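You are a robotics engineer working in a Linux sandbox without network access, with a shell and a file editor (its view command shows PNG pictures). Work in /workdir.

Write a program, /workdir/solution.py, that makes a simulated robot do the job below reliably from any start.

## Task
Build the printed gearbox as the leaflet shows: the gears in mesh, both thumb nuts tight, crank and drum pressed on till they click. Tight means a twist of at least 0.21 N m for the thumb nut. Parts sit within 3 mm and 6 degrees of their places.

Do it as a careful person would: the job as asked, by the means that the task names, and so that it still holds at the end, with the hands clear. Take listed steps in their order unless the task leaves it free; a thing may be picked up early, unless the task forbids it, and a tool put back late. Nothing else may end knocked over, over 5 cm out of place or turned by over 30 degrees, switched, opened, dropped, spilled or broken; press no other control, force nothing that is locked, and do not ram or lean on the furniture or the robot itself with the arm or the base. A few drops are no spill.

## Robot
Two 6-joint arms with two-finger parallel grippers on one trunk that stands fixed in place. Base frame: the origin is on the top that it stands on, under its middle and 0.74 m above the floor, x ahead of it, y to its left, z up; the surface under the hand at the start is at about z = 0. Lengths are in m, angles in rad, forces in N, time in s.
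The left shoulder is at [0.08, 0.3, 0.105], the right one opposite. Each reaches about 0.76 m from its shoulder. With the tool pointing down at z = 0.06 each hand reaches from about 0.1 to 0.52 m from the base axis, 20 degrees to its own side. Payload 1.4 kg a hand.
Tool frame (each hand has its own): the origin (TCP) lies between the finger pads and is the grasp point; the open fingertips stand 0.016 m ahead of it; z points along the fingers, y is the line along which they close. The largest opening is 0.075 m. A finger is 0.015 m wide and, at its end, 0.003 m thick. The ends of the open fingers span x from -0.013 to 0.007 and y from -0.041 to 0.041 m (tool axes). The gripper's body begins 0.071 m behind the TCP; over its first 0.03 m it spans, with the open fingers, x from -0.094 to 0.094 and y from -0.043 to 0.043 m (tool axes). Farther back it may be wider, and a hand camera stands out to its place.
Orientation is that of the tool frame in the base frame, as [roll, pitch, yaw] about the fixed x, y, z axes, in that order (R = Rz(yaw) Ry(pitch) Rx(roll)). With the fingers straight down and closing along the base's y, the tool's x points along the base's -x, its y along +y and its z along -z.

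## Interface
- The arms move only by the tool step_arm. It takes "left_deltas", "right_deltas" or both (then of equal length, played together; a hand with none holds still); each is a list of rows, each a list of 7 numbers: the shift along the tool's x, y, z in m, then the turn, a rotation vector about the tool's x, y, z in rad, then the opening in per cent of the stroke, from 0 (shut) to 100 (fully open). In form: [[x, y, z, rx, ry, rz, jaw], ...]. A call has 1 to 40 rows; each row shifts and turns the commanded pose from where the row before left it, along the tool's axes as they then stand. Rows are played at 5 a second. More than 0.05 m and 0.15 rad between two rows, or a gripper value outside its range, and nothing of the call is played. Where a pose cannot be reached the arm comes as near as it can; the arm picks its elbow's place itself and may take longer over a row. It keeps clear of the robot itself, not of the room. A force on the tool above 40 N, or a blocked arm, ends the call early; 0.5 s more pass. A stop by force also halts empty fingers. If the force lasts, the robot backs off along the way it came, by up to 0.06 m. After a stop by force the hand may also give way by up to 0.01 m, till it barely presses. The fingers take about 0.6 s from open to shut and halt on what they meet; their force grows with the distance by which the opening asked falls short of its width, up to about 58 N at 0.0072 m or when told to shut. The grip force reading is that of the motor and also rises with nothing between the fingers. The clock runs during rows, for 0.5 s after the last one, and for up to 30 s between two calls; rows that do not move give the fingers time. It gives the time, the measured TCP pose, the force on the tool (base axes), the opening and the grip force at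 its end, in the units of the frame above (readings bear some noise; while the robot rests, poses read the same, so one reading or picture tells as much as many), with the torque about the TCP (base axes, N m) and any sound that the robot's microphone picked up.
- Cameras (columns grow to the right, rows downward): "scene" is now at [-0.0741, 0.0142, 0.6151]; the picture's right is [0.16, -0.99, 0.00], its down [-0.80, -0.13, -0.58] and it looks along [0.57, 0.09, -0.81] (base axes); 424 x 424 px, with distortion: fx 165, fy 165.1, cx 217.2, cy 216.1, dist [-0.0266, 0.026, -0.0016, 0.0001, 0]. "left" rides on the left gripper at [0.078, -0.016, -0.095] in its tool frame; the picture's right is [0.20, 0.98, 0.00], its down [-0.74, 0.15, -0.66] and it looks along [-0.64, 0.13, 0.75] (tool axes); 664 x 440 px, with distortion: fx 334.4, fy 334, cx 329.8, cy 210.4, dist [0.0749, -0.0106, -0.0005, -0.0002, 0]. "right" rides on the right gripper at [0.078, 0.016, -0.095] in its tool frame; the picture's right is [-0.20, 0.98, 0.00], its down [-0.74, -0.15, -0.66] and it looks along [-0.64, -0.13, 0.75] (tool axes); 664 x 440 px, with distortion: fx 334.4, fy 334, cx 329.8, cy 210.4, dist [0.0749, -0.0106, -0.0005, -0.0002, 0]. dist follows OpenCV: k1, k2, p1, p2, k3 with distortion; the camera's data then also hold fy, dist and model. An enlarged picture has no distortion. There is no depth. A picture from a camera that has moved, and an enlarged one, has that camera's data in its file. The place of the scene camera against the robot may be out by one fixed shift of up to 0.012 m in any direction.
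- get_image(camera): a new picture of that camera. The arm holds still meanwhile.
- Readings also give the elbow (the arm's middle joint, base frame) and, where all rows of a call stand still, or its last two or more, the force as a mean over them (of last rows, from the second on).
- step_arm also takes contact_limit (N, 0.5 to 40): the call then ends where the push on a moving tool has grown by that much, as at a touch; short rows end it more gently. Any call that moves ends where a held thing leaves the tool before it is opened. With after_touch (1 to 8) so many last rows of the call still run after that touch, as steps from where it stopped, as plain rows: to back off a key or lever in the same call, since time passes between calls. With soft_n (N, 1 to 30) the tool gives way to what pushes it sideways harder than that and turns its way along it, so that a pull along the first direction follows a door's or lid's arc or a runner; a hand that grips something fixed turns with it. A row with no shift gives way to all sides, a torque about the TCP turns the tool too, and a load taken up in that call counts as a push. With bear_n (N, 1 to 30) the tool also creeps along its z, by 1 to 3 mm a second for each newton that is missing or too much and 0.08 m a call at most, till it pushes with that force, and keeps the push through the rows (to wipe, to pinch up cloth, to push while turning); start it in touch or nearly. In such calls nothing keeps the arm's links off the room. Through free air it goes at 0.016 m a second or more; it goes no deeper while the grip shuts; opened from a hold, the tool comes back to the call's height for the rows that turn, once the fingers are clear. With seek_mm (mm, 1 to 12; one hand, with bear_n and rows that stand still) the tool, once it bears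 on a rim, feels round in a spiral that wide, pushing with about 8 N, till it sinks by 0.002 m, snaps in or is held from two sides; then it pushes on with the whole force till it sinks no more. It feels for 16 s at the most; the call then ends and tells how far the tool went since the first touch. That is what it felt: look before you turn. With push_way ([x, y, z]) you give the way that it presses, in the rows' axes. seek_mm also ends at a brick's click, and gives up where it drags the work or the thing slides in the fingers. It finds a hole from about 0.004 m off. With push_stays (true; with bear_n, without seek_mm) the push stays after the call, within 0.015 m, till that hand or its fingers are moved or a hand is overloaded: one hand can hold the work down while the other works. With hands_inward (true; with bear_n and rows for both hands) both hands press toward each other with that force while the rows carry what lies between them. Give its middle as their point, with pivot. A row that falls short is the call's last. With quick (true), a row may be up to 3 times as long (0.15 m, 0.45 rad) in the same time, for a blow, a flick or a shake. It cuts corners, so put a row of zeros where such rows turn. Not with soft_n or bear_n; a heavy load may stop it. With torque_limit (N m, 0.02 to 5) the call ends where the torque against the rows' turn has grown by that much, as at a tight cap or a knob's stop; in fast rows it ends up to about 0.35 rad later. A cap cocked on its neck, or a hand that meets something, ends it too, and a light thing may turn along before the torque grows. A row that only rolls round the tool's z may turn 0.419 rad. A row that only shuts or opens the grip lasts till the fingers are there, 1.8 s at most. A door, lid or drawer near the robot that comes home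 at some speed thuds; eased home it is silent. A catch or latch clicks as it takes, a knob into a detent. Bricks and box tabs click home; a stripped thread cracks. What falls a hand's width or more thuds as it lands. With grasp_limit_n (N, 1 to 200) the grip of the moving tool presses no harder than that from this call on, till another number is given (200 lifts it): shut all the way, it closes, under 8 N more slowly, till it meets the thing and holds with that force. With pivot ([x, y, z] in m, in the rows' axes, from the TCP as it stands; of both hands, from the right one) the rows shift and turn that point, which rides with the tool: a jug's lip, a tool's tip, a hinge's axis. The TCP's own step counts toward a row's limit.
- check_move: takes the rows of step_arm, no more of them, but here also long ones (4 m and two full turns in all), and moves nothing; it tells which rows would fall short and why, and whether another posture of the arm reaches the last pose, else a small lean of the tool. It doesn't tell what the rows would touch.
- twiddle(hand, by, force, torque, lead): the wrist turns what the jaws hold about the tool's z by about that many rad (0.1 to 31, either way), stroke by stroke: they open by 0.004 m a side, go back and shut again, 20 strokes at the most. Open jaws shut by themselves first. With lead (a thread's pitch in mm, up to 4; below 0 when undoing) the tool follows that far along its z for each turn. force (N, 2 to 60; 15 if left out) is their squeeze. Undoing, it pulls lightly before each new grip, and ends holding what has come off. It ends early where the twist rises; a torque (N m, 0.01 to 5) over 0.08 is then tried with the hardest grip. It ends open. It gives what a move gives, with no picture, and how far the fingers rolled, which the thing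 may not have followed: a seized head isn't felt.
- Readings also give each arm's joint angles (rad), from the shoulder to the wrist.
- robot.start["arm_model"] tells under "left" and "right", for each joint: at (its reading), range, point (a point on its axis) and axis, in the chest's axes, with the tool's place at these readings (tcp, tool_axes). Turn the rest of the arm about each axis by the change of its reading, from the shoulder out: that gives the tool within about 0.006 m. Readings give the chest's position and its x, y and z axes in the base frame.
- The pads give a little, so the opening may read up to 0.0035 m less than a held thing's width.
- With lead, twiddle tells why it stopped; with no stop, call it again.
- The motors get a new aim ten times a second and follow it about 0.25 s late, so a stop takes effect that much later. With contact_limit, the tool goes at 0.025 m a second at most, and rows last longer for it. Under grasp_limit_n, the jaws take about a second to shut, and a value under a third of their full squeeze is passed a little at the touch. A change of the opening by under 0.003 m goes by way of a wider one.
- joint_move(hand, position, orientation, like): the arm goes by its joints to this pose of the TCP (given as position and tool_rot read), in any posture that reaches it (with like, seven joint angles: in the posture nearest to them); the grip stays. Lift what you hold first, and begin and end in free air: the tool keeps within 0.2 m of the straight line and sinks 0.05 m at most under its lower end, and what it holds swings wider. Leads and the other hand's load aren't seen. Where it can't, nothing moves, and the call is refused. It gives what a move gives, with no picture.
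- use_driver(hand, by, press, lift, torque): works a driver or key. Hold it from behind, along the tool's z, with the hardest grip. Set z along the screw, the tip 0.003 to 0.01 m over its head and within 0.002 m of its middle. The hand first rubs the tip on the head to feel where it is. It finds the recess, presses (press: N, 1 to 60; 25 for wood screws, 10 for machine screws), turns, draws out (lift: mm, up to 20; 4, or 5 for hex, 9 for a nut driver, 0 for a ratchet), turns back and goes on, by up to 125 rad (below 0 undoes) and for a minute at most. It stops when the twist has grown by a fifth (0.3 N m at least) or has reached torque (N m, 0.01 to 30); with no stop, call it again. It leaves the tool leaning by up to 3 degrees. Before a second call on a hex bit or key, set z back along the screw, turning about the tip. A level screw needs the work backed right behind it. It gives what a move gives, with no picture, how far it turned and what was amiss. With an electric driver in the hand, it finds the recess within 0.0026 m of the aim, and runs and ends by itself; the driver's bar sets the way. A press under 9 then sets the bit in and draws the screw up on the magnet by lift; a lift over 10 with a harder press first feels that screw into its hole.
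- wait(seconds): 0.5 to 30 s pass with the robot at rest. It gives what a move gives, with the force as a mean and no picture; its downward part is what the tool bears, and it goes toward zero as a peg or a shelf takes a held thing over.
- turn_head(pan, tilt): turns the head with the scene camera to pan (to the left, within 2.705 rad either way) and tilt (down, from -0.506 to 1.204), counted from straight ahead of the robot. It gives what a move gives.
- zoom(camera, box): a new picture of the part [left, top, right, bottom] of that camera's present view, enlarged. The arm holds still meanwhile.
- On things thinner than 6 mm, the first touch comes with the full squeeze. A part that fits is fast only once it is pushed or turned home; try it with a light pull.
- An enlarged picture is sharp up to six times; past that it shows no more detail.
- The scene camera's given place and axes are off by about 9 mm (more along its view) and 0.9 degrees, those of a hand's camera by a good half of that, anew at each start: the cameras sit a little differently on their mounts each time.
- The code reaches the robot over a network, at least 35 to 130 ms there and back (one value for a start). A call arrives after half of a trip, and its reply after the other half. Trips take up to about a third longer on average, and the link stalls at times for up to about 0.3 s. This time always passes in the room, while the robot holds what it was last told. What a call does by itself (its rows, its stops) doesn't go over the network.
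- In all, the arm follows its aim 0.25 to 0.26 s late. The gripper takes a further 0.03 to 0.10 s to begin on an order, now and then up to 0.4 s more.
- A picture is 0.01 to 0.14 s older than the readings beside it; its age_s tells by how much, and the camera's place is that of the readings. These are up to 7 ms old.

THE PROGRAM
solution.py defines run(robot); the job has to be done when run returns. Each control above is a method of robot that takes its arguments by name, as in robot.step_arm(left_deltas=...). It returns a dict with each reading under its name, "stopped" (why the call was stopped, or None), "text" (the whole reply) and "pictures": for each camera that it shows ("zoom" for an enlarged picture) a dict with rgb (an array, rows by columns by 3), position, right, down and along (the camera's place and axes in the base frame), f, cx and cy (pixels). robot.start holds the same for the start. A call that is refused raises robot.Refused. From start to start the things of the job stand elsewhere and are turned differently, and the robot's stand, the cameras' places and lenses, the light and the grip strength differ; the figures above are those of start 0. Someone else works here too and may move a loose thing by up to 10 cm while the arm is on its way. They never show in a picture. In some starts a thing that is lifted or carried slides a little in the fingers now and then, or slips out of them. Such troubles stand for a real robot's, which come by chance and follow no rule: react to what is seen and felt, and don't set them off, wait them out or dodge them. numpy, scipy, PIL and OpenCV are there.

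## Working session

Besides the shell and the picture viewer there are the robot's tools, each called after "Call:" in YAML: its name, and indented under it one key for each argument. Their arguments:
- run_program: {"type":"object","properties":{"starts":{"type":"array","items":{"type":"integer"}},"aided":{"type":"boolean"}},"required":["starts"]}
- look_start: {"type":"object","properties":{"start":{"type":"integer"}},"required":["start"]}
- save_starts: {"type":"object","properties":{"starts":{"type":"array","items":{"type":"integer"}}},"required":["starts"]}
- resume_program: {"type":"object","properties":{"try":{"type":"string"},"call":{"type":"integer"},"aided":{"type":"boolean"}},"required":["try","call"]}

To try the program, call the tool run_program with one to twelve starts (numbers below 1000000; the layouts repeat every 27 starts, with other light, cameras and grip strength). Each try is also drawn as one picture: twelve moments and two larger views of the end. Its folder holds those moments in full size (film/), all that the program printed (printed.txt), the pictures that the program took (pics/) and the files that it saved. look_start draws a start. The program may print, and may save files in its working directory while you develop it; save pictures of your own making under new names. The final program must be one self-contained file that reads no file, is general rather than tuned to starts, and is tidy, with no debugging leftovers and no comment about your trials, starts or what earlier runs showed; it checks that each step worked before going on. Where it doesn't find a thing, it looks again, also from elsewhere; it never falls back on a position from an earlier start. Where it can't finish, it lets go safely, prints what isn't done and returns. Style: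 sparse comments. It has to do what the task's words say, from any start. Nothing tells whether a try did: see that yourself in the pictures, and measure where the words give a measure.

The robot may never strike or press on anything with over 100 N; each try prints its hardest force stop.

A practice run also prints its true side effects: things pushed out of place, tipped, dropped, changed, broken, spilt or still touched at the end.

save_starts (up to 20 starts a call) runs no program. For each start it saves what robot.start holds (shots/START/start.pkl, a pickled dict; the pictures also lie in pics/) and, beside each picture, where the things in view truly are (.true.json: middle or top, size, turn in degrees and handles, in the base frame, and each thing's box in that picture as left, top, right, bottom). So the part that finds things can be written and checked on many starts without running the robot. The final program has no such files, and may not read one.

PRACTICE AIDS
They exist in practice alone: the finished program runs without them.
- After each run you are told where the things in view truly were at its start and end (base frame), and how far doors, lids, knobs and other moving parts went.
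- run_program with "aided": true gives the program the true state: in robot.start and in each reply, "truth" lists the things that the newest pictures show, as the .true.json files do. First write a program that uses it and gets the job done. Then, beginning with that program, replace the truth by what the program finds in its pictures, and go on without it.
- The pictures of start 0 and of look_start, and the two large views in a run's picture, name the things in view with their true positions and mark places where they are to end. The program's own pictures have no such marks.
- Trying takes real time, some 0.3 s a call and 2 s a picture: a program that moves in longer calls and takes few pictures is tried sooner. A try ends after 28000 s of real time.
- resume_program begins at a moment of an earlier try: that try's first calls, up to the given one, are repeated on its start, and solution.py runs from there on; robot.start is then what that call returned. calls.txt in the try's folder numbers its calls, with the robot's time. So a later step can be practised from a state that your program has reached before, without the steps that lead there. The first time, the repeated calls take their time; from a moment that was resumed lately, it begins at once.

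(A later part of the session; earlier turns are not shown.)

View /workdir/pics/a.png

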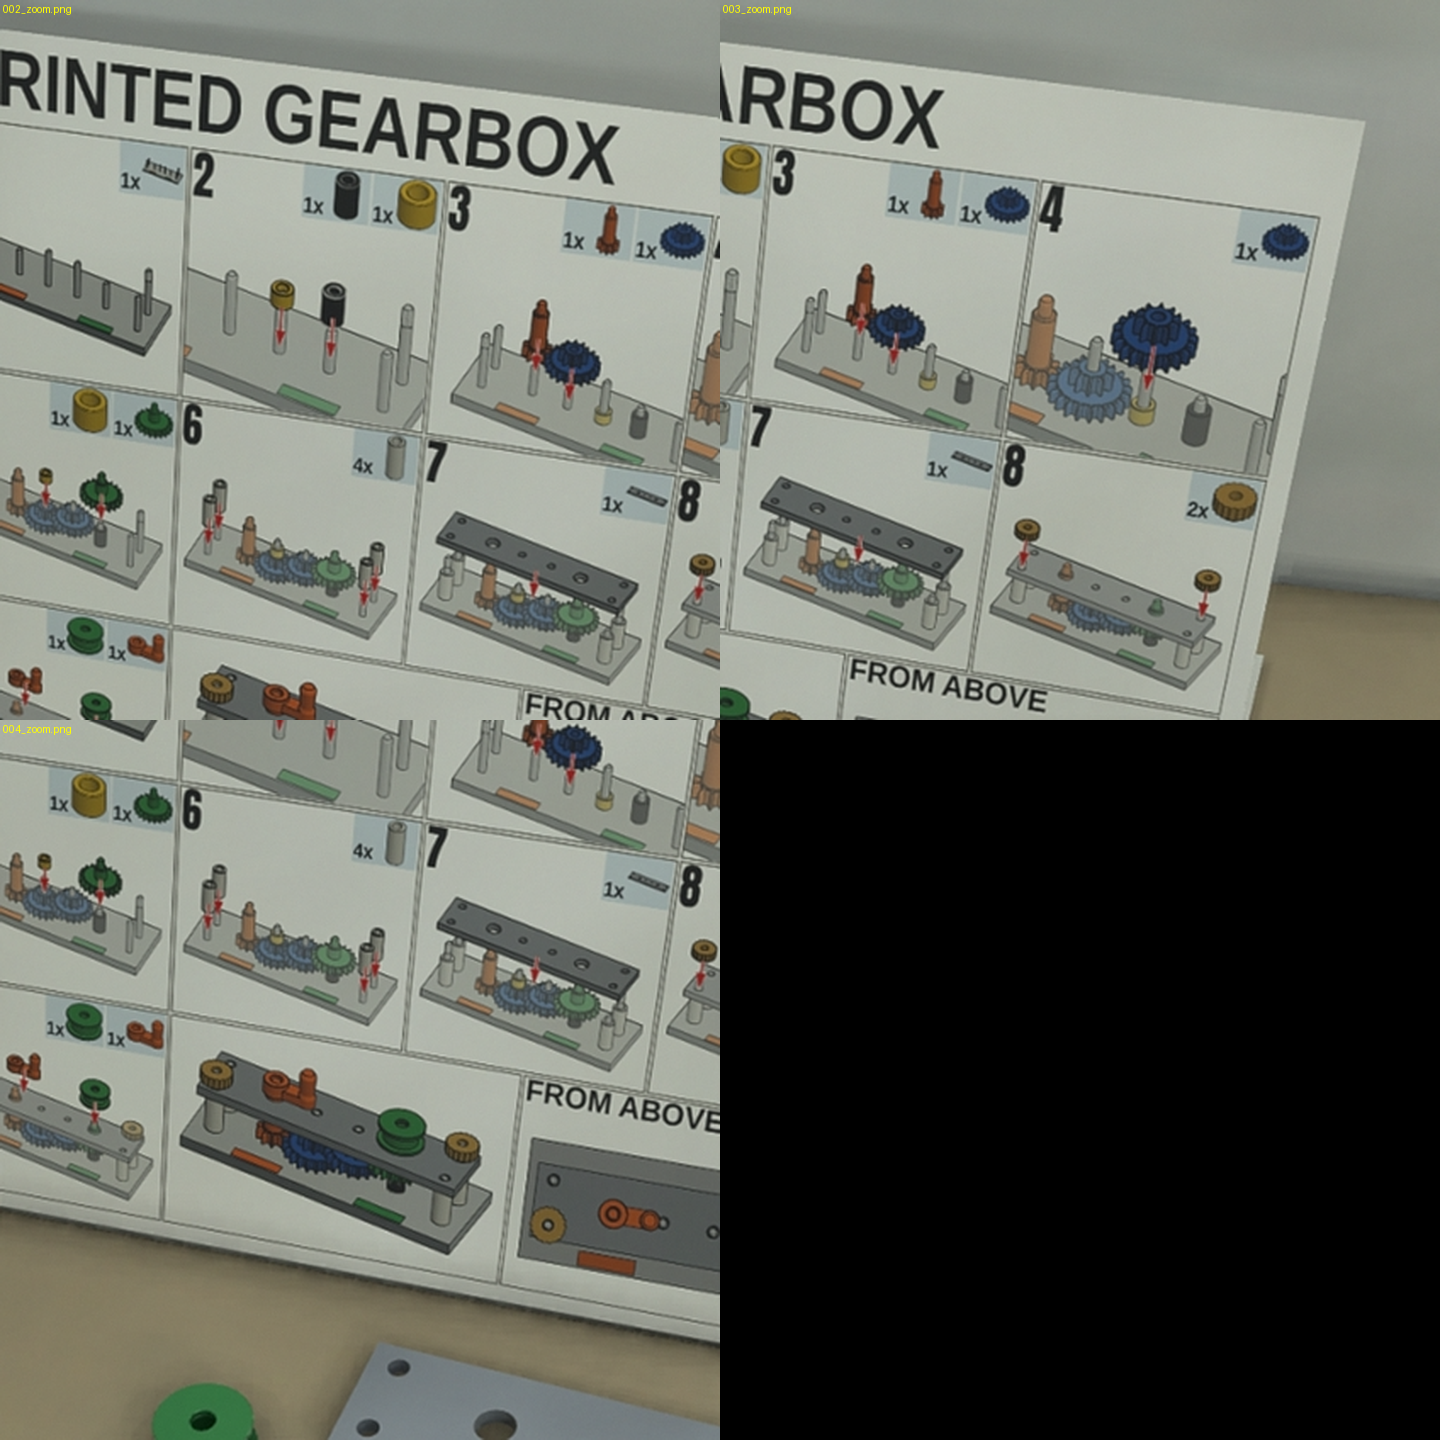

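View /workdir/pics/b.png

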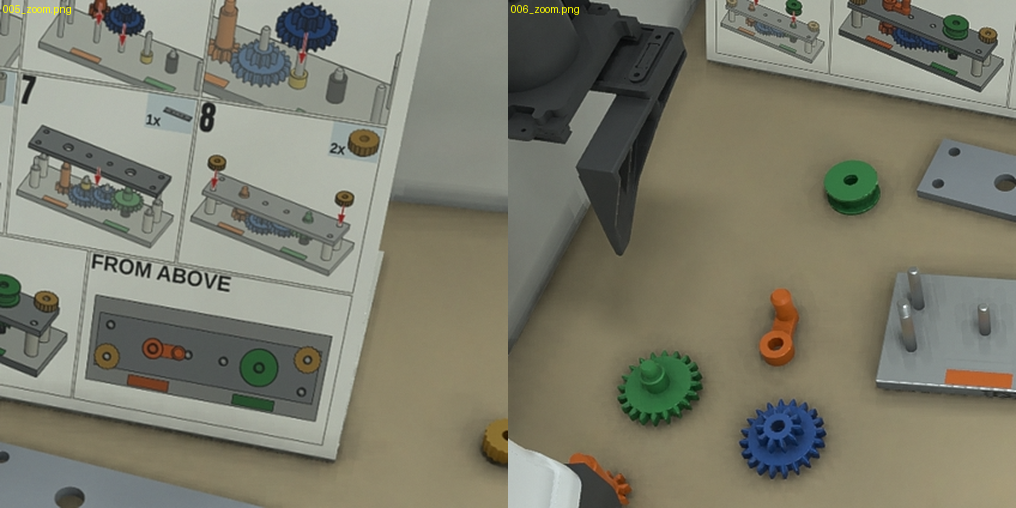

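```bash
cd /workdir
cat > dev/xlib.py <<'EOF'
import numpy as np, time, pickle, os, sys
from scipy.spatial.transform import Rotation as Ro
LOG = open('log.txt', 'w')
def log(*a):
    print(*a, file=LOG, flush=True)
def Rdown(yaw):
    return Ro.from_euler('z', yaw).as_matrix() @ np.diag([-1., 1, -1])
CAM = {'left': np.array([0.078, -0.016, -0.095]), 'right': np.array([0.078, 0.016, -0.095])}
SHOTS = []
def keep(name, r):
    SHOTS.append((name, dict(r)))
def save():
    pickle.dump(SHOTS, open('shots.pkl', 'wb'))
class Arm:
    def __init__(s, robot, hand):
        s.robot, s.hand = robot, hand
        s.read(robot.start); s.cp, s.cR, s.jaw = s.p.copy(), s.R.copy(), 100
    def read(s, r):
        s.p = np.array(r[s.hand + '_position']); s.R = Ro.from_euler('xyz', r[s.hand + '_tool_rot']).as_matrix(); s.r = r
    def go(s, p=None, R=None, jaw=None, step=0.03, hold=0, **kw):
        p = s.cp if p is None else np.array(p, float); R = s.cR if R is None else R
        if jaw is not None: s.jaw = jaw
        w = Ro.from_matrix(s.cR.T @ R).as_rotvec()
        n = max(1, int(np.ceil(np.linalg.norm(p - s.cp) / step)), int(np.ceil(np.linalg.norm(w) / 0.14)))
        rows = []; Rk = s.cR
        for k in range(n):
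            rows.append([*map(float, Rk.T @ (p - s.cp) / n), *map(float, w / n), s.jaw]); Rk = Rk @ Ro.from_rotvec(w / n).as_matrix()
        rows += [[0, 0, 0, 0, 0, 0, s.jaw]] * hold
        t = time.time()
        r = s.robot.step_arm(**{s.hand + '_deltas': rows}, **kw)
        s.cp, s.cR = p, R; s.read(r)
        extra = [l for l in r['text'].split('\n') if not l.startswith(('t:', 'left_', 'right_', 'chest', 'head', 'left joints allow', 'right joints allow'))]
        log(s.hand, 't %.1f' % r['t'], 'cmd', np.round(p * 1e3, 1), 'err', np.round((s.p - p) * 1e3, 1), 'rot', np.round(np.degrees(Ro.from_matrix(s.R @ R.T).as_rotvec()), 2), 'F', r[s.hand + '_wrist_force'], 'gap', r[s.hand + '_finger_gap'], r[s.hand + '_gripper_force'], r['stopped'], extra)
        return r
    def shot(s, name, box=None):
        t = time.time()
        r = s.robot.get_image(camera=s.hand) if box is None else s.robot.zoom(camera=s.hand, box=box)
        r = dict(r); r['pose'] = (s.p, s.R); r['hand'] = s.hand
        keep(name, r); log('shot', name, '%.1fs' % (time.time() - t), list(r))
        return r
EOF
cat > dev/x2.py <<'EOF'
def run(robot):
    L = Arm(robot, 'left'); Rr = Arm(robot, 'right')
    def Z(A, name, k=3):
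        A.shot(name, [332 - 332 // k, 215 - 220 // k, 332 + 332 // k, 215 + 220 // k])
    for i, (p, yaw) in enumerate([((0.30, 0.067, 0.13), 0), ((0.30, 0.15, 0.09), 0), ((0.31, -0.02, 0.09), 0), ((0.30, 0.10, 0.10), -1.5), ((0.30, 0.03, 0.10), -1.0), ((0.33, 0.10, 0.15), 0.8), ((0.38, 0.08, 0.13), 0)]):
        L.go(p, Rdown(yaw), hold=2)
        L.shot('base%d' % i)
        L.shot('base%dz' % i, [166, 0, 498, 220])
    for name, p, yaw in [('drum', (0.414, 0.249, 0.009), 0), ('crank', (0.281, 0.263, 0.015), 0), ('crank', (0.281, 0.263, 0.015), 1.2), ('out', (0.227, 0.329, 0.017), 0), ('dbl', (0.205, 0.237, 0.011), -0.5), ('pinion', (0.148 + 0.03, 0.334, 0.028), 1.0)]:
        p = np.array(p); R = Rdown(yaw)
        d = R @ np.array([-0.64, 0.13, 0.75])
        L.go([*L.cp[:2], 0.12]); L.go([*(p - d * 0.075)[:2], 0.12], R); L.go(p - d * 0.075, hold=2)
        L.shot(name); Z(L, name + 'z')
    L.go([*L.cp[:2], 0.14]); L.go([0.3, 0.3, 0.14], Rdown(0))
    for name, p, yaw in [('nut', (0.523, -0.107, 0.007), 0), ('pillar', (0.343, -0.207, 0.017), 0), ('long', (0.387, -0.148, 0.011), 0), ('short', (0.308, -0.254, 0.006), 0)]:
        p = np.array(p); R = Rdown(yaw)
        d = R @ np.array([-0.64, -0.13, 0.75])
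        Rr.go([*Rr.cp[:2], 0.1]); Rr.go([*(p - d * 0.06)[:2], 0.1], R); Rr.go(p - d * 0.06, hold=2)
        Rr.shot(name); Z(Rr, name + 'z', 4)
    save()
EOF
cat dev/xlib.py dev/x2.py > solution.py
```

```text
(no output)
```

Call:
run_program:
  starts: [0]
  aided: true

```text
start 0: the program ran to its end; ended at 70 s after 73 calls; force stops 0; side effects: none; picture: runs/006_start0/film.png
truly, at the start (base frame, m): gearbox base middle [0.308, 0.067, 0.033], turned -85.0 degrees; pillar middle [0.174, -0.022, 0.017], turned 95.0 degrees; pillar middle [0.492, -0.255, 0.017], turned 125.0 degrees; pillar middle [0.276, -0.111, 0.017], turned -2.0 degrees; pillar middle [0.343, -0.207, 0.017], turned 146.0 degrees; short spacer middle [0.208, -0.254, 0.006], turned 43.0 degrees; long spacer middle [0.387, -0.148, 0.011], turned 50.0 degrees; double gear middle [0.205, 0.237, 0.011], turned -8.0 degrees; double gear middle [0.098, 0.067, 0.011], turned 64.0 degrees; output gear middle [0.227, 0.329, 0.017], turned -158.0 degrees; gearbox cover middle [0.43, 0.08, 0.004], turned 81.0 degrees; thumb nut middle [0.568, -0.228, 0.007], turned 61.0 degrees; thumb nut middle [0.523, -0.107, 0.007], turned -130.0 degrees; crank middle [0.281, 0.263, 0.015], turned 4.0 degrees; winding drum middle [0.414, 0.249, 0.009], turned 68.0 degrees; burnt hot end middle [0.435, -0.365, 0.007], turned -90.0 degrees
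truly, at the end (base frame, m): gearbox base middle [0.308, 0.067, 0.033], turned -85.0 degrees; pillar middle [0.174, -0.022, 0.017], turned 95.0 degrees; pillar middle [0.492, -0.255, 0.017], turned 125.0 degrees; pillar middle [0.276, -0.111, 0.017], turned -2.0 degrees; pillar middle [0.343, -0.207, 0.017], turned 146.0 degrees; short spacer middle [0.208, -0.254, 0.006], turned 43.0 degrees; short spacer middle [0.287, -0.231, 0.006], turned 118.0 degrees; long spacer middle [0.387, -0.148, 0.011], turned 50.0 degrees; double gear middle [0.205, 0.237, 0.011], turned -8.0 degrees; double gear middle [0.098, 0.067, 0.011], turned 64.0 degrees; input pinion middle [0.148, 0.334, 0.028], turned 12.0 degrees; output gear middle [0.227, 0.329, 0.017], turned -158.0 degrees; gearbox cover middle [0.43, 0.08, 0.004], turned 81.0 degrees; thumb nut middle [0.568, -0.228, 0.007], turned 61.0 degrees; thumb nut middle [0.523, -0.107, 0.007], turned -130.0 degrees; crank middle [0.281, 0.263, 0.015], turned 4.0 degrees
```

```bash
cd /workdir; grep shot runs/006_start0/log.txt | head -3 | cut -c1-600; cat > dev/shots.py <<'EOF'
import pickle, numpy as np
from PIL import Image, ImageDraw
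def load(run):
    return pickle.load(open(f'/workdir/runs/{run}/shots.pkl','rb'))
def pic(r):
    return list(r['pictures'].values())[0]
def mont(items, out, cols=2, scale=1.0, rot=True):
    ims=[]
    for n,a in items:
        i=Image.fromarray(a)
        if rot: i=i.rotate(180)
        i=i.resize((int(i.width*scale),int(i.height*scale)),Image.LANCZOS)
        ImageDraw.Draw(i).text((3,3),n,fill=(255,255,0)); ims.append(i)
    w=max(i.width for i in ims);h=max(i.height for i in ims)
    M=Image.new('RGB',(w*cols,h*((len(ims)+cols-1)//cols)))
    for k,i in enumerate(ims): M.paste(i,((k%cols)*w,(k//cols)*h))
    M.save(out)
EOF
cd dev; python3 -c "
from shots import *
S=load('006_start0')
print(S[0][1]['truth'] if 'truth' in S[0][1] else None)
mont([(n,pic(r)['rgb']) for n,r in S if n in ('base0','base1','base3','base1z')],'../pics/a.png',2)
mont([(n,pic(r)['rgb']) for n,r in S if n.endswith('z') and not n.startswith('base')],'../pics/b.png',3,0.8)
" | cut -c1-700
```

```text
shot base0 1.5s ['stopped', 'text', 'taken', 'truth', 'pictures', 'pose', 'hand']
shot base0z 1.2s ['stopped', 'text', '2.03 times; it has an f, cx and cy of its own', 'truth', 'pictures', 'pose', 'hand']
shot base1 1.4s ['stopped', 'text', 'taken', 'truth', 'pictures', 'pose', 'hand']
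[{'name': 'gearbox base', 'centre': [0.308, 0.067, 0.033], 'size': [0.25, 0.09, 0.066], 'yaw': -85.0, 'tilt': 0, 'foot_top_z': [0.0, 0.066]}, {'name': 'pillar', 'centre': [0.174, -0.022, 0.017], 'size': [0.016, 0.016, 0.034], 'yaw': 95.0, 'tilt': 0, 'foot_top_z': [0.0, 0.034]}, {'name': 'pillar', 'centre': [0.492, -0.255, 0.017], 'size': [0.016, 0.016, 0.034], 'yaw': 125.0, 'tilt': 0, 'foot_top_z': [0.0, 0.034]}, {'name': 'pillar', 'centre': [0.276, -0.111, 0.017], 'size': [0.016, 0.016, 0.034], 'yaw': -2.0, 'tilt': 0, 'foot_top_z': [0.0, 0.034]}, {'name': 'pillar', 'centre': [0.343, -0.207, 0.017], 'size': [0.016, 0.016, 0.034], 'yaw': 146.0, 'tilt': 0, 'foot_top_z': [0.0, 0.034]}, {'name':
```

View /workdir/pics/a.png

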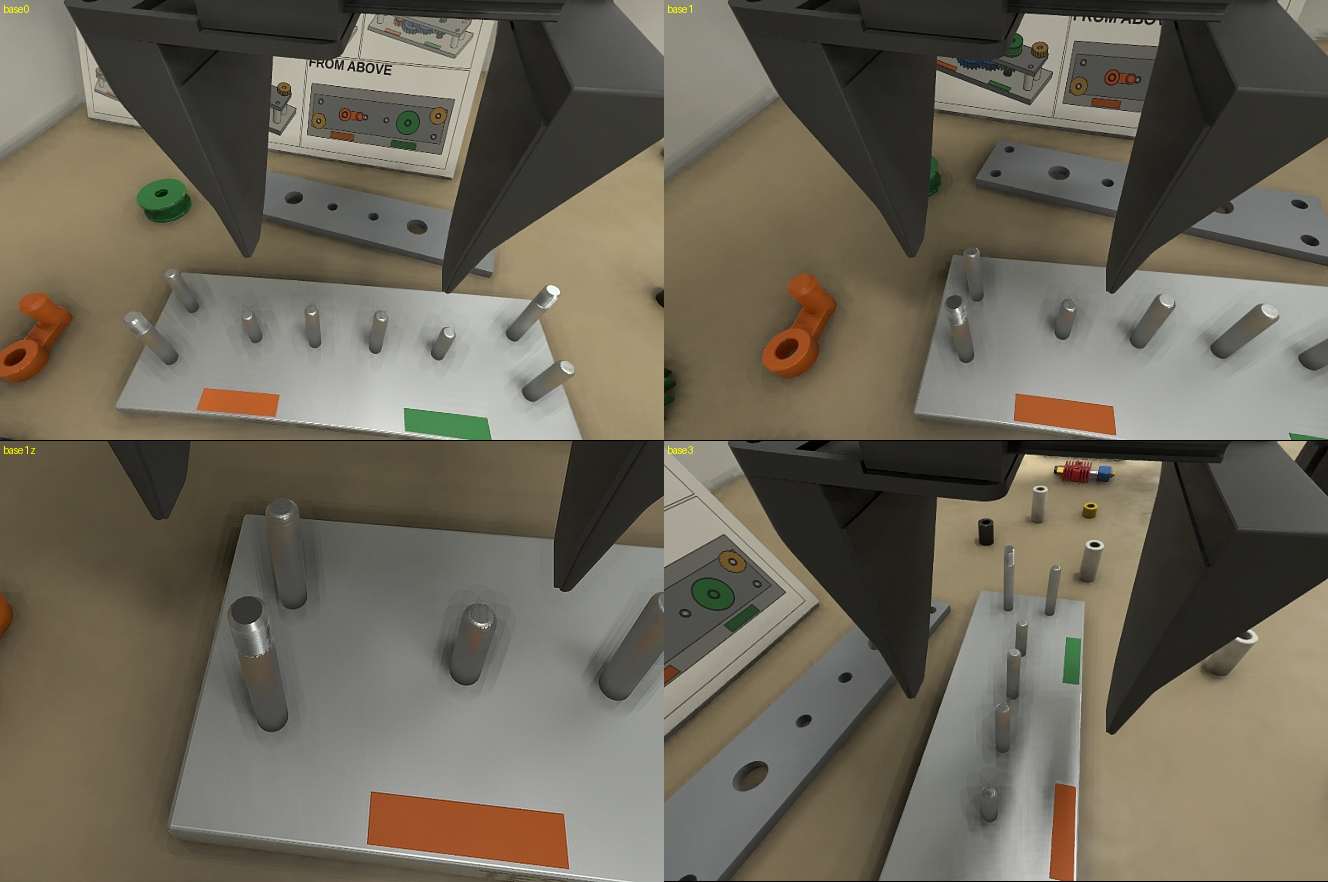

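View /workdir/pics/b.png

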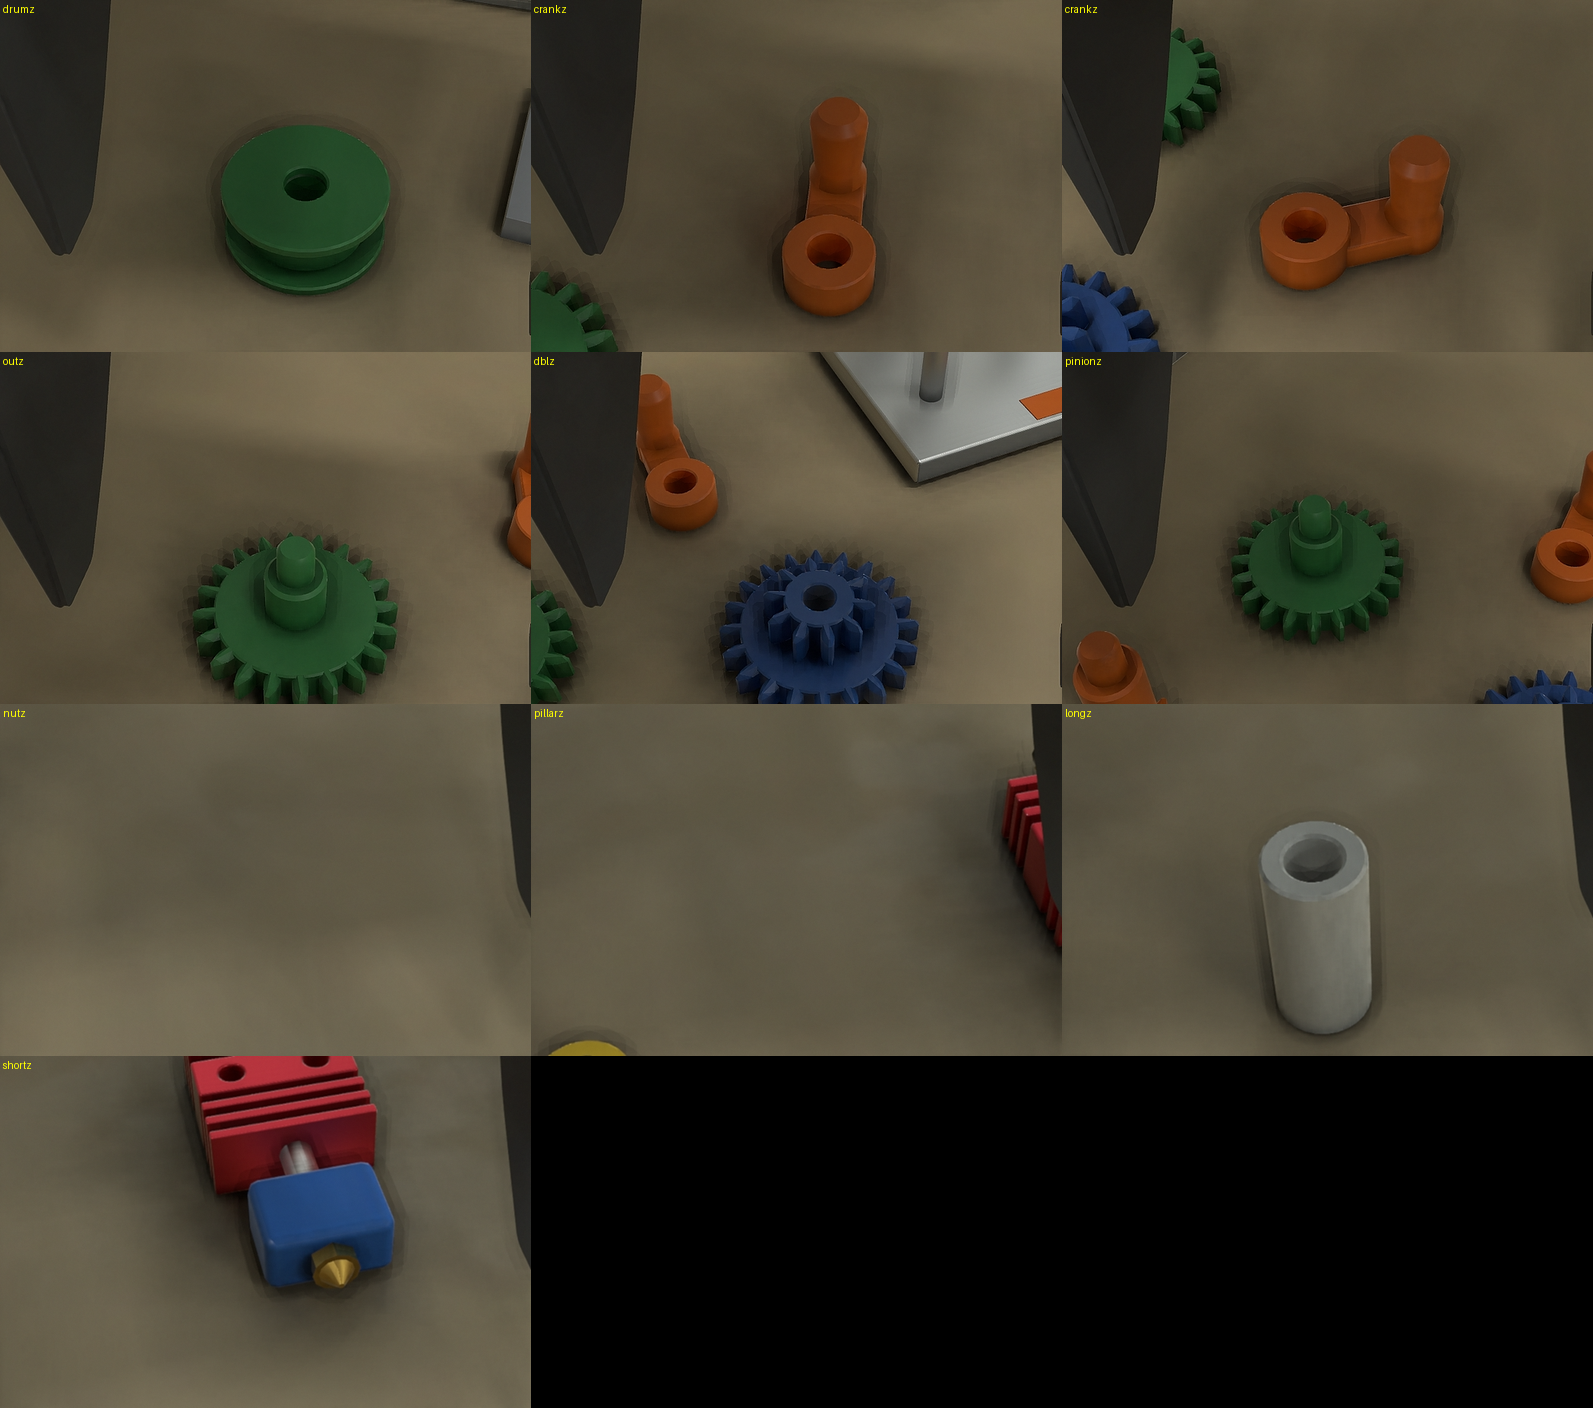

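```bash
cd /workdir; grep -v shot runs/006_start0/log.txt | cut -c1-220 | tail -42 | awk 'NR%2==0 || /right/'
```

```text
left t 5.0 cmd [300. 150.  90.] err [-0.6  0.2 -0.6] rot [-0.09  0.52  0.61] F [2.8, -1.6, -0.3] gap 0.0749 0.1 None []
left t 11.2 cmd [300. 100. 100.] err [-1.1  0.6 -0.8] rot [0.25 0.51 0.65] F [2.1, -1.3, 0.4] gap 0.0749 0.0 None []
left t 17.4 cmd [330. 100. 150.] err [ 2.4 -1.2 -1.4] rot [-0.06 -0.23 -0.37] F [1.9, -1.2, 0.4] gap 0.0749 0.1 None []
left t 21.1 cmd [380.  80. 120.] err [-0.1  1.8  1.9] rot [-0.02  0.23  0.49] F [0.3, -0.1, -0.2] gap 0.0749 0.1 None []
left t 24.4 cmd [366.  239.2  65.2] err [0.4 1.9 1.9] rot [0.32 0.12 0.61] F [-0.3, -0.5, 0.4] gap 0.0749 0.1 None []
left t 27.4 cmd [233.  253.3 120. ] err [ 4.1  1.5 -2.2] rot [ 0.32 -0.12 -0.38] F [0.6, -0.1, 0.9] gap 0.0749 0.0 None []
left t 30.2 cmd [233.  253.3 120. ] err [ 6.2 -1.5 -4.3] rot [ 0.02 -1.2  -0.38] F [0.3, -0.2, -1.5] gap 0.0749 0.2 None []
left t 34.1 cmd [272.7 214.7  71.2] err [-0.2  0.2 -0.8] rot [ 0.31  0.16 -0.37] F [-0.5, 0.0, 1.5] gap 0.0749 0.0 None []
left t 38.1 cmd [179.  319.3 120. ] err [ 2.7 -0.4 -1.1] rot [ 0.55 -0.4   0.9 ] F [1.5, 0.2, 0.5] gap 0.0749 0.1 None []
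left t 40.5 cmd [179.  319.3 120. ] err [ 4.9  0.7 14.9] rot [ 0.49 -1.32  0.1 ] F [-0.3, -0.8, -1.6] gap 0.0749 0.0 None []
left t 43.1 cmd [158.2 251.5  67.2] err [-2.5 -1.  31.6] rot [0.15 0.7  0.02] F [1.1, -1.0, 1.3] gap 0.0749 0.1 None ["left hand out of reach, approached as far as the arm can: row 2 (row 2: the arm would meet the robot'
left t 46.5 cmd [160.3 288.3 120. ] err [  2.7 -15.2  28.3] rot [  0.26  -0.46 -36.01] F [1.0, -1.0, 1.0] gap 0.0749 0.1 None ['left hand out of reach, approached as far as the arm can: row 7 (row 7: joint 4 at its end (
left t 49.3 cmd [160.3 288.3 140. ] err [  5.  -16.4   7.8] rot [  0.36  -0.76 -35.49] F [-0.9, -0.2, -1.4] gap 0.0749 0.0 None ['left hand out of reach, approached as far as the arm can: row 2 (row 2: joint 4 at its end
right t 52.6 cmd [ 399.4 -297.1  100. ] err [-3.4 -0.1  1. ] rot [-0.05  0.97  0.  ] F [1.9, 0.5, 0.4] gap 0.075 0.0 None []
right t 54.4 cmd [484.6 -99.2 100. ] err [-28.4 -63.4   0. ] rot [ 0.72 -0.8   0.44] F [-5.7, -2.2, -1.7] gap 0.075 0.0 None ['right hand out of reach, approached as far as the arm can: row 6 (row 6: joint 4 at its end (
right t 55.9 cmd [484.6 -99.2  52. ] err [-30.3 -64.8  -3. ] rot [ 0.38  0.4  -0.02] F [4.7, 1.6, 1.1] gap 0.075 0.0 None []
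right t 57.3 cmd [484.6 -99.2 100. ] err [-22.9 -62.6  -1.1] rot [ 1.01 -1.72 -0.02] F [-4.8, -1.7, -1.8] gap 0.075 0.0 None []
right t 59.3 cmd [ 304.6 -199.2  100. ] err [-29.2 -65.1  -2.6] rot [ 0.32  0.4  -1.01] F [2.0, 1.4, 0.3] gap 0.075 0.1 None []
right t 60.7 cmd [ 304.6 -199.2   62. ] err [-29.5 -64.9  -1.9] rot [ 0.32 -0.12 -0.72] F [0.4, 0.2, 0.8] gap 0.075 0.1 None []
right t 62.1 cmd [ 304.6 -199.2  100. ] err [-24.5 -64.1  -4.1] rot [ 0.49 -0.98 -0.6 ] F [0.2, -0.6, -0.9] gap 0.075 0.0 None []
right t 63.4 cmd [ 348.6 -140.2  100. ] err [-28.9 -64.8  -2.7] rot [ 0.61 -0.4   0.72] F [-2.4, -0.7, -2.1] gap 0.075 0.2 None []
right t 64.8 cmd [ 348.6 -140.2   56. ] err [-30.1 -64.3  -0.1] rot [0.38 0.   0.09] F [0.1, 1.1, 0.9] gap 0.075 0.0 None []
right t 66.1 cmd [ 348.6 -140.2  100. ] err [-24.2 -63.1  -4.4] rot [ 0.72 -0.97  0.1 ] F [0.8, 0.4, -1.2] gap 0.075 0.0 None []
right t 67.8 cmd [ 269.6 -246.2  100. ] err [-25.  -65.7  -3.1] rot [ 0.09 -0.4  -1.58] F [1.9, 0.0, 1.5] gap 0.075 0.1 None []
right t 69.2 cmd [ 269.6 -246.2   51. ] err [-28.5 -65.9  -1.8] rot [ 0.09 -0.06 -0.49] F [0.0, 0.1, 1.4] gap 0.075 0.0 None []
```

```bash
cd /workdir; grep "out of reach" runs/006_start0/log.txt | sed 's/.*None//' | cut -c1-700; cat > dev/kin.py <<'EOF'
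import numpy as np, pickle
from scipy.spatial.transform import Rotation as Ro
M=pickle.load(open('/workdir/shots/0/start.pkl','rb'))['arm_model']
def fk(h,q):
    m=M[h]; R=np.eye(3); t=np.zeros(3); pts=[]
    for i in range(7):
        a=np.array(m['axis'][i]); p=np.array(m['point'][i])
        pts.append(R@p+t+[0,0,0.1049])
        if not a.any(): continue
        Ri=Ro.from_rotvec(a/np.linalg.norm(a)*(q[i]-m['at'][i])).as_matrix()
        t=t+R@(p-Ri@p); R=R@Ri
    return R@m['tcp']+t+[0,0,0.1049], R@np.array(m['tool_axes']).T, pts
if __name__=='__main__':
    np.set_printoptions(precision=4,suppress=True)
    print(fk('left',[-0.248, -0.12, 0.0, 1.845, 1.41, 1.567, -0.229])[:2])
    p,R,pts=fk('left',[0,0,0,np.pi/2,np.pi/2,np.pi/2,0]); print(p,R,np.array(pts))
    p,R,pts=fk('right',[0,0,0,np.pi/2,np.pi/2,np.pi/2,0]); print(p,R,np.array(pts))
    for s in (1,3,13,16):
        d=pickle.load(open(f'/workdir/shots/{s}/start.pkl','rb')); M=d['arm_model']
        print(d['left_position'],d['right_position'],d['head pan, tilt'],d['pictures']['scene']['position'],d['pictures']['scene']['f'],d['pictures']['left']['f'],fk('left',[0,0,0,np.pi/2,np.pi/2,np.pi/2,0])[0])
EOF
python3 dev/kin.py
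```

```text
 ["left hand out of reach, approached as far as the arm can: row 2 (row 2: the arm would meet the robot's body; short by 0.017 m and 0.0 rad)"]
 ["left hand out of reach, approached as far as the arm can: row 2 (row 2: the arm would meet the robot's body; short by 0.014 m and 0.0 rad)"]
 ['left hand out of reach, approached as far as the arm can: row 7 (row 7: joint 4 at its end (1 is at the shoulder); short by 0.003 m and 0.07 rad)']
 ['left hand out of reach, approached as far as the arm can: row 2 (row 2: joint 4 at its end (1 is at the shoulder); short by 0.018 m and 0.0 rad)']
 ['right hand out of reach, approached as far as the arm can: row 6 (row 6: joint 4 at its end (1 is at the shoulder); short by 0.018 m and 0.0 rad)']
(array([0.2501, 0.3577, 0.1481]), array([[-0.9998, -0.019 ,  0.0072],
       [-0.019 ,  0.9998, -0.0022],
       [-0.0072, -0.0023, -1.    ]]))
[0.281  0.2999 0.1887] [[-1.      0.     -0.0002]
 [ 0.      1.     -0.0001]
 [ 0.0001 -0.     -1.    ]] [[0.06   0.3    0.064 ]
 [0.08   0.3    0.1049]
 [0.08   0.3    0.1049]
 [0.08   0.3    0.3689]
 [0.325  0.3    0.4289]
 [0.3645 0.2999 0.3549]
 [0.325  0.3    0.3196]]
[ 0.281  -0.3     0.1887] [[-1.     -0.      0.0001]
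 [ 0.      1.      0.0001]
 [-0.0001  0.     -1.    ]] [[ 0.06   -0.3     0.064 ]
 [ 0.08   -0.3     0.1049]
 [ 0.08   -0.3     0.1049]
 [ 0.0799 -0.3     0.3689]
 [ 0.325  -0.3     0.4289]
 [ 0.3644 -0.3     0.3549]
 [ 0.325  -0.2999  0.3196]]
[0.3997, 0.2964, 0.1089] [0.3993, -0.2972, 0.1307] [0.18, 0.967] [-0.0756  0.0154  0.6138] 215.4 334.4 [0.281  0.3    0.1887]
[0.3997, 0.296, 0.1306] [0.3993, -0.2971, 0.131] [0.326, 0.963] [-0.0785  0.0275  0.614 ] 168.1 334.4 [0.281  0.3    0.1886]
[0.3995, 0.2968, 0.1301] [0.3997, -0.2965, 0.1307] [0.499, 1.122] [-0.0965  0.0345  0.6014] 169.9 334.4 [0.2809 0.3    0.1886]
[0.3997, 0.2965, 0.13] [0.3996, -0.2964, 0.1308] [0.609, 1.019] [-0.0932  0.0465  0.6092] 220.5 334.4 [0.281  0.3    0.1886]
```

```bash
cd /workdir
python3 - <<'EOF'
import cv2,numpy as np
src=np.float32([(93,344),(570,375),(576,526),(67,488)]);dst=np.float32([(-125,45),(125,45),(125,-45),(-125,-45)])
H=cv2.getPerspectiveTransform(src,dst)
for n,p in dict(A=(212,420),B=(287,425),C=(363,430),D=(439,436),p1=(123,386),p2=(113,442),p3=(534,414),p4=(535,473),o1=(162,473),o2=(249,479),o3=(247,498),o4=(158,491),g1=(391,489),g2=(481,495),g3=(481,515),g4=(390,508)).items():
    print(n,np.round(cv2.perspectiveTransform(np.float32([[p]]),H)[0,0],1),end='; ')
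EOF
cat > dev/vis0.py <<'EOF'
import numpy as np, cv2
from scipy.spatial.transform import Rotation as Ro
def T_of(R,p):
    T=np.eye(4);T[:3,:3]=R;T[:3,3]=p;return T
def inv(T): return T_of(T[:3,:3].T,-T[:3,:3].T@T[:3,3])
def rot(w): return Ro.from_rotvec(w).as_matrix()
def ortho(R):
    u,_,v=np.linalg.svd(R);return u@v
class View:
    def __init__(s,p):
        s.rgb=p['rgb'];s.f,s.cx,s.cy=p['f'],p['cx'],p['cy']
        if 'dist' in p:
            K=np.array([[s.f,0,s.cx],[0,p['fy'],s.cy],[0,0,1]]);K2=K.copy();K2[1,1]=s.f
            s.rgb=cv2.undistort(s.rgb,K,np.array(p['dist'],float),None,K2)
        s.T=T_of(ortho(np.array([p['right'],p['down'],p['along']]).T),p['position'])
        s.img=cv2.GaussianBlur(np.log(s.rgb.astype(np.float32)+8),(0,0),0.7)
    def px(s,X): return X[...,:2]/X[...,2:]*s.f+[s.cx,s.cy]
def seg(a,b,n):
    a,b=np.array(a,float),np.array(b,float);t=(np.arange(n)[:,None]+.5)/n
    return a+(b-a)*t,np.tile((b-a)/np.linalg.norm(b-a),(n,1))
def circ(x,y,z,r,n):
    a=np.arange(n)*2*np.pi/n
    return np.c_[x+r*np.cos(a),y+r*np.sin(a),np.full(n,z)],np.c_[-np.sin(a),np.cos(a),0*a]
def sil(x,y,r,z0,z1,eye,n):
    d=eye[:2]-[x,y];L=np.hypot(*d);a0=np.arctan2(d[1],d[0]);da=np.arccos(min(1,r/L))
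    return [seg((x+r*np.cos(a),y+r*np.sin(a),z0),(x+r*np.cos(a),y+r*np.sin(a),z1),n) for a in (a0+da,a0-da)]
def hidden(X,eye,cyls,shrink=0.15):
    D=eye-X;out=np.zeros(len(X),bool)
    for x,y,r,z0,z1 in cyls:
        r-=shrink;o=X[:,:2]-[x,y];a=(D[:,:2]**2).sum(1);b=(o*D[:,:2]).sum(1);c=(o*o).sum(1)-r*r
        q=b*b-a*c;sq=np.sqrt(np.maximum(q,0))
        ta,tb=(z0+shrink-X[:,2])/D[:,2],(z1-shrink-X[:,2])/D[:,2]
        lo=np.maximum.reduce([(-b-sq)/a,np.minimum(ta,tb),0*a]);hi=np.minimum((-b+sq)/a,np.maximum(ta,tb))
        out|=(q>0)&(hi>lo)
    return out
def search(v,P,N,L):
    k=np.arange(-L-1,L+1.1,0.5);Tn=np.c_[-N[:,1],N[:,0]];S=0
    for t in (-1.5,0,1.5):
        Q=(P[:,None]+N[:,None]*k[None,:,None]+Tn[:,None]*t).astype(np.float32)
        S=S+cv2.remap(v.img,Q[...,0],Q[...,1],cv2.INTER_LINEAR,borderMode=cv2.BORDER_REPLICATE)/3
    G=(S[:,2:]-S[:,:-2]);m=G.mean(2,keepdims=True)
    g=np.sqrt(m[...,0]**2+4*((G-m)**2).sum(2));k=k[1:-1]
    sc=g*np.exp(-0.5*(k/(0.7*L))**2);j=np.clip(sc.argmax(1),1,len(k)-2);i=np.arange(len(P))
    a,b,c=g[i,j-1],g[i,j],g[i,j+1]
    return k[j]+0.5*np.clip(0.5*(a-c)/np.minimum(a-2*b+c,-1e-6),-1,1),b
def draw(v,X,out=None,scale=2,extra=None):
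    im=cv2.resize(v.rgb,None,fx=scale,fy=scale,interpolation=cv2.INTER_CUBIC)
    for p in v.px(X):
        if np.all(np.abs(p)<5000): cv2.circle(im,tuple(np.round((p+.5)*scale-.5).astype(int)),1,(255,0,255),-1)
    return im
EOF
cat > dev/m_base.py <<'EOF'
from vis0 import *
from shots import *
from scipy.optimize import least_squares
S=[(n,r) for n,r in load('006_start0') if n.startswith('base')]
V=[View(pic(r)) for n,r in S]
par=dict(t=8.,pitch=37.5,pu=106.,pv=17.,r=4.,hA=34.,hB=50.,hP=54.,hT=66.,l0=36.,l1=76.,lv0=-43.,lv1=-31.,ch=1.,ov=0.,hl=0.2)
def model(p,eye):
    t=p['t'];E=[]
    c=[(-125,45),(125,45),(125,-45),(-125,-45)]
    for i in range(4): E.append(seg((*c[i],t),(*c[(i+1)%4],t),40 if i%2==0 else 16))
    for sg in (-1,1):
        c=[(sg*p['l0'],p['lv0']),(sg*p['l1'],p['lv0']),(sg*p['l1'],p['lv1']),(sg*p['l0'],p['lv1'])]
        for i in range(4): E.append(seg((*c[i],t),(*c[(i+1)%4],t),12 if i%2==0 else 6))
    pins=[(k*p['pitch'],p['ov'],p['hA'] if abs(k)>1 else p['hB']) for k in (-1.5,-.5,.5,1.5)]+[(a*p['pu'],b*p['pv']+p['ov'],p['hT'] if a==b else p['hP']) for a in(-1,1) for b in (-1,1)]
    cy=[]
    for x,y,h in pins:
        E+=sil(x,y,p['r'],t+1,h-2,eye,8);E.append(circ(x,y,t,p['r'],12));E.append(circ(x,y,h,p['r']-p['ch'],12));cy.append((x,y,p['r'],t,h-p['ch']))
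    return np.vstack([e[0] for e in E]),np.vstack([e[1] for e in E]),cy
TB=T_of(rot([0,0,np.radians(-85)]),[308,67,0])
def mm(T): T=T.copy();T[:3,3]*=1e3;return T
if __name__=='__main__':
    import sys
    ims=[]
    for (n,r),v in list(zip(S,V))[::2][:4]:
        T=inv(mm(v.T))@TB;X,_,_=model(par,inv(T)[:3,3]);ims.append((n,draw(v,X@T[:3,:3].T+T[:3,3],scale=1)))
    mont(ims,'../pics/a.png',2)
EOF
cd dev; python3 m_base.py
```

```text
A [-56.8   1.7]; B [-18.3   1.9]; C [20.3  2. ]; D [58.6  1.6]; p1 [-105.3   19.1]; p2 [-105.8  -15.9]; p3 [106.2  19. ]; p4 [106.  -16.4]; o1 [-78.6 -32.2]; o2 [-34.8 -32. ]; o3 [-34.9 -43. ]; o4 [-79.3 -42.8]; g1 [ 35.6 -31.7]; g2 [ 79.6 -31.4]; g3 [ 79.6 -42.8]; g4 [ 35.5 -42.7]; 
```

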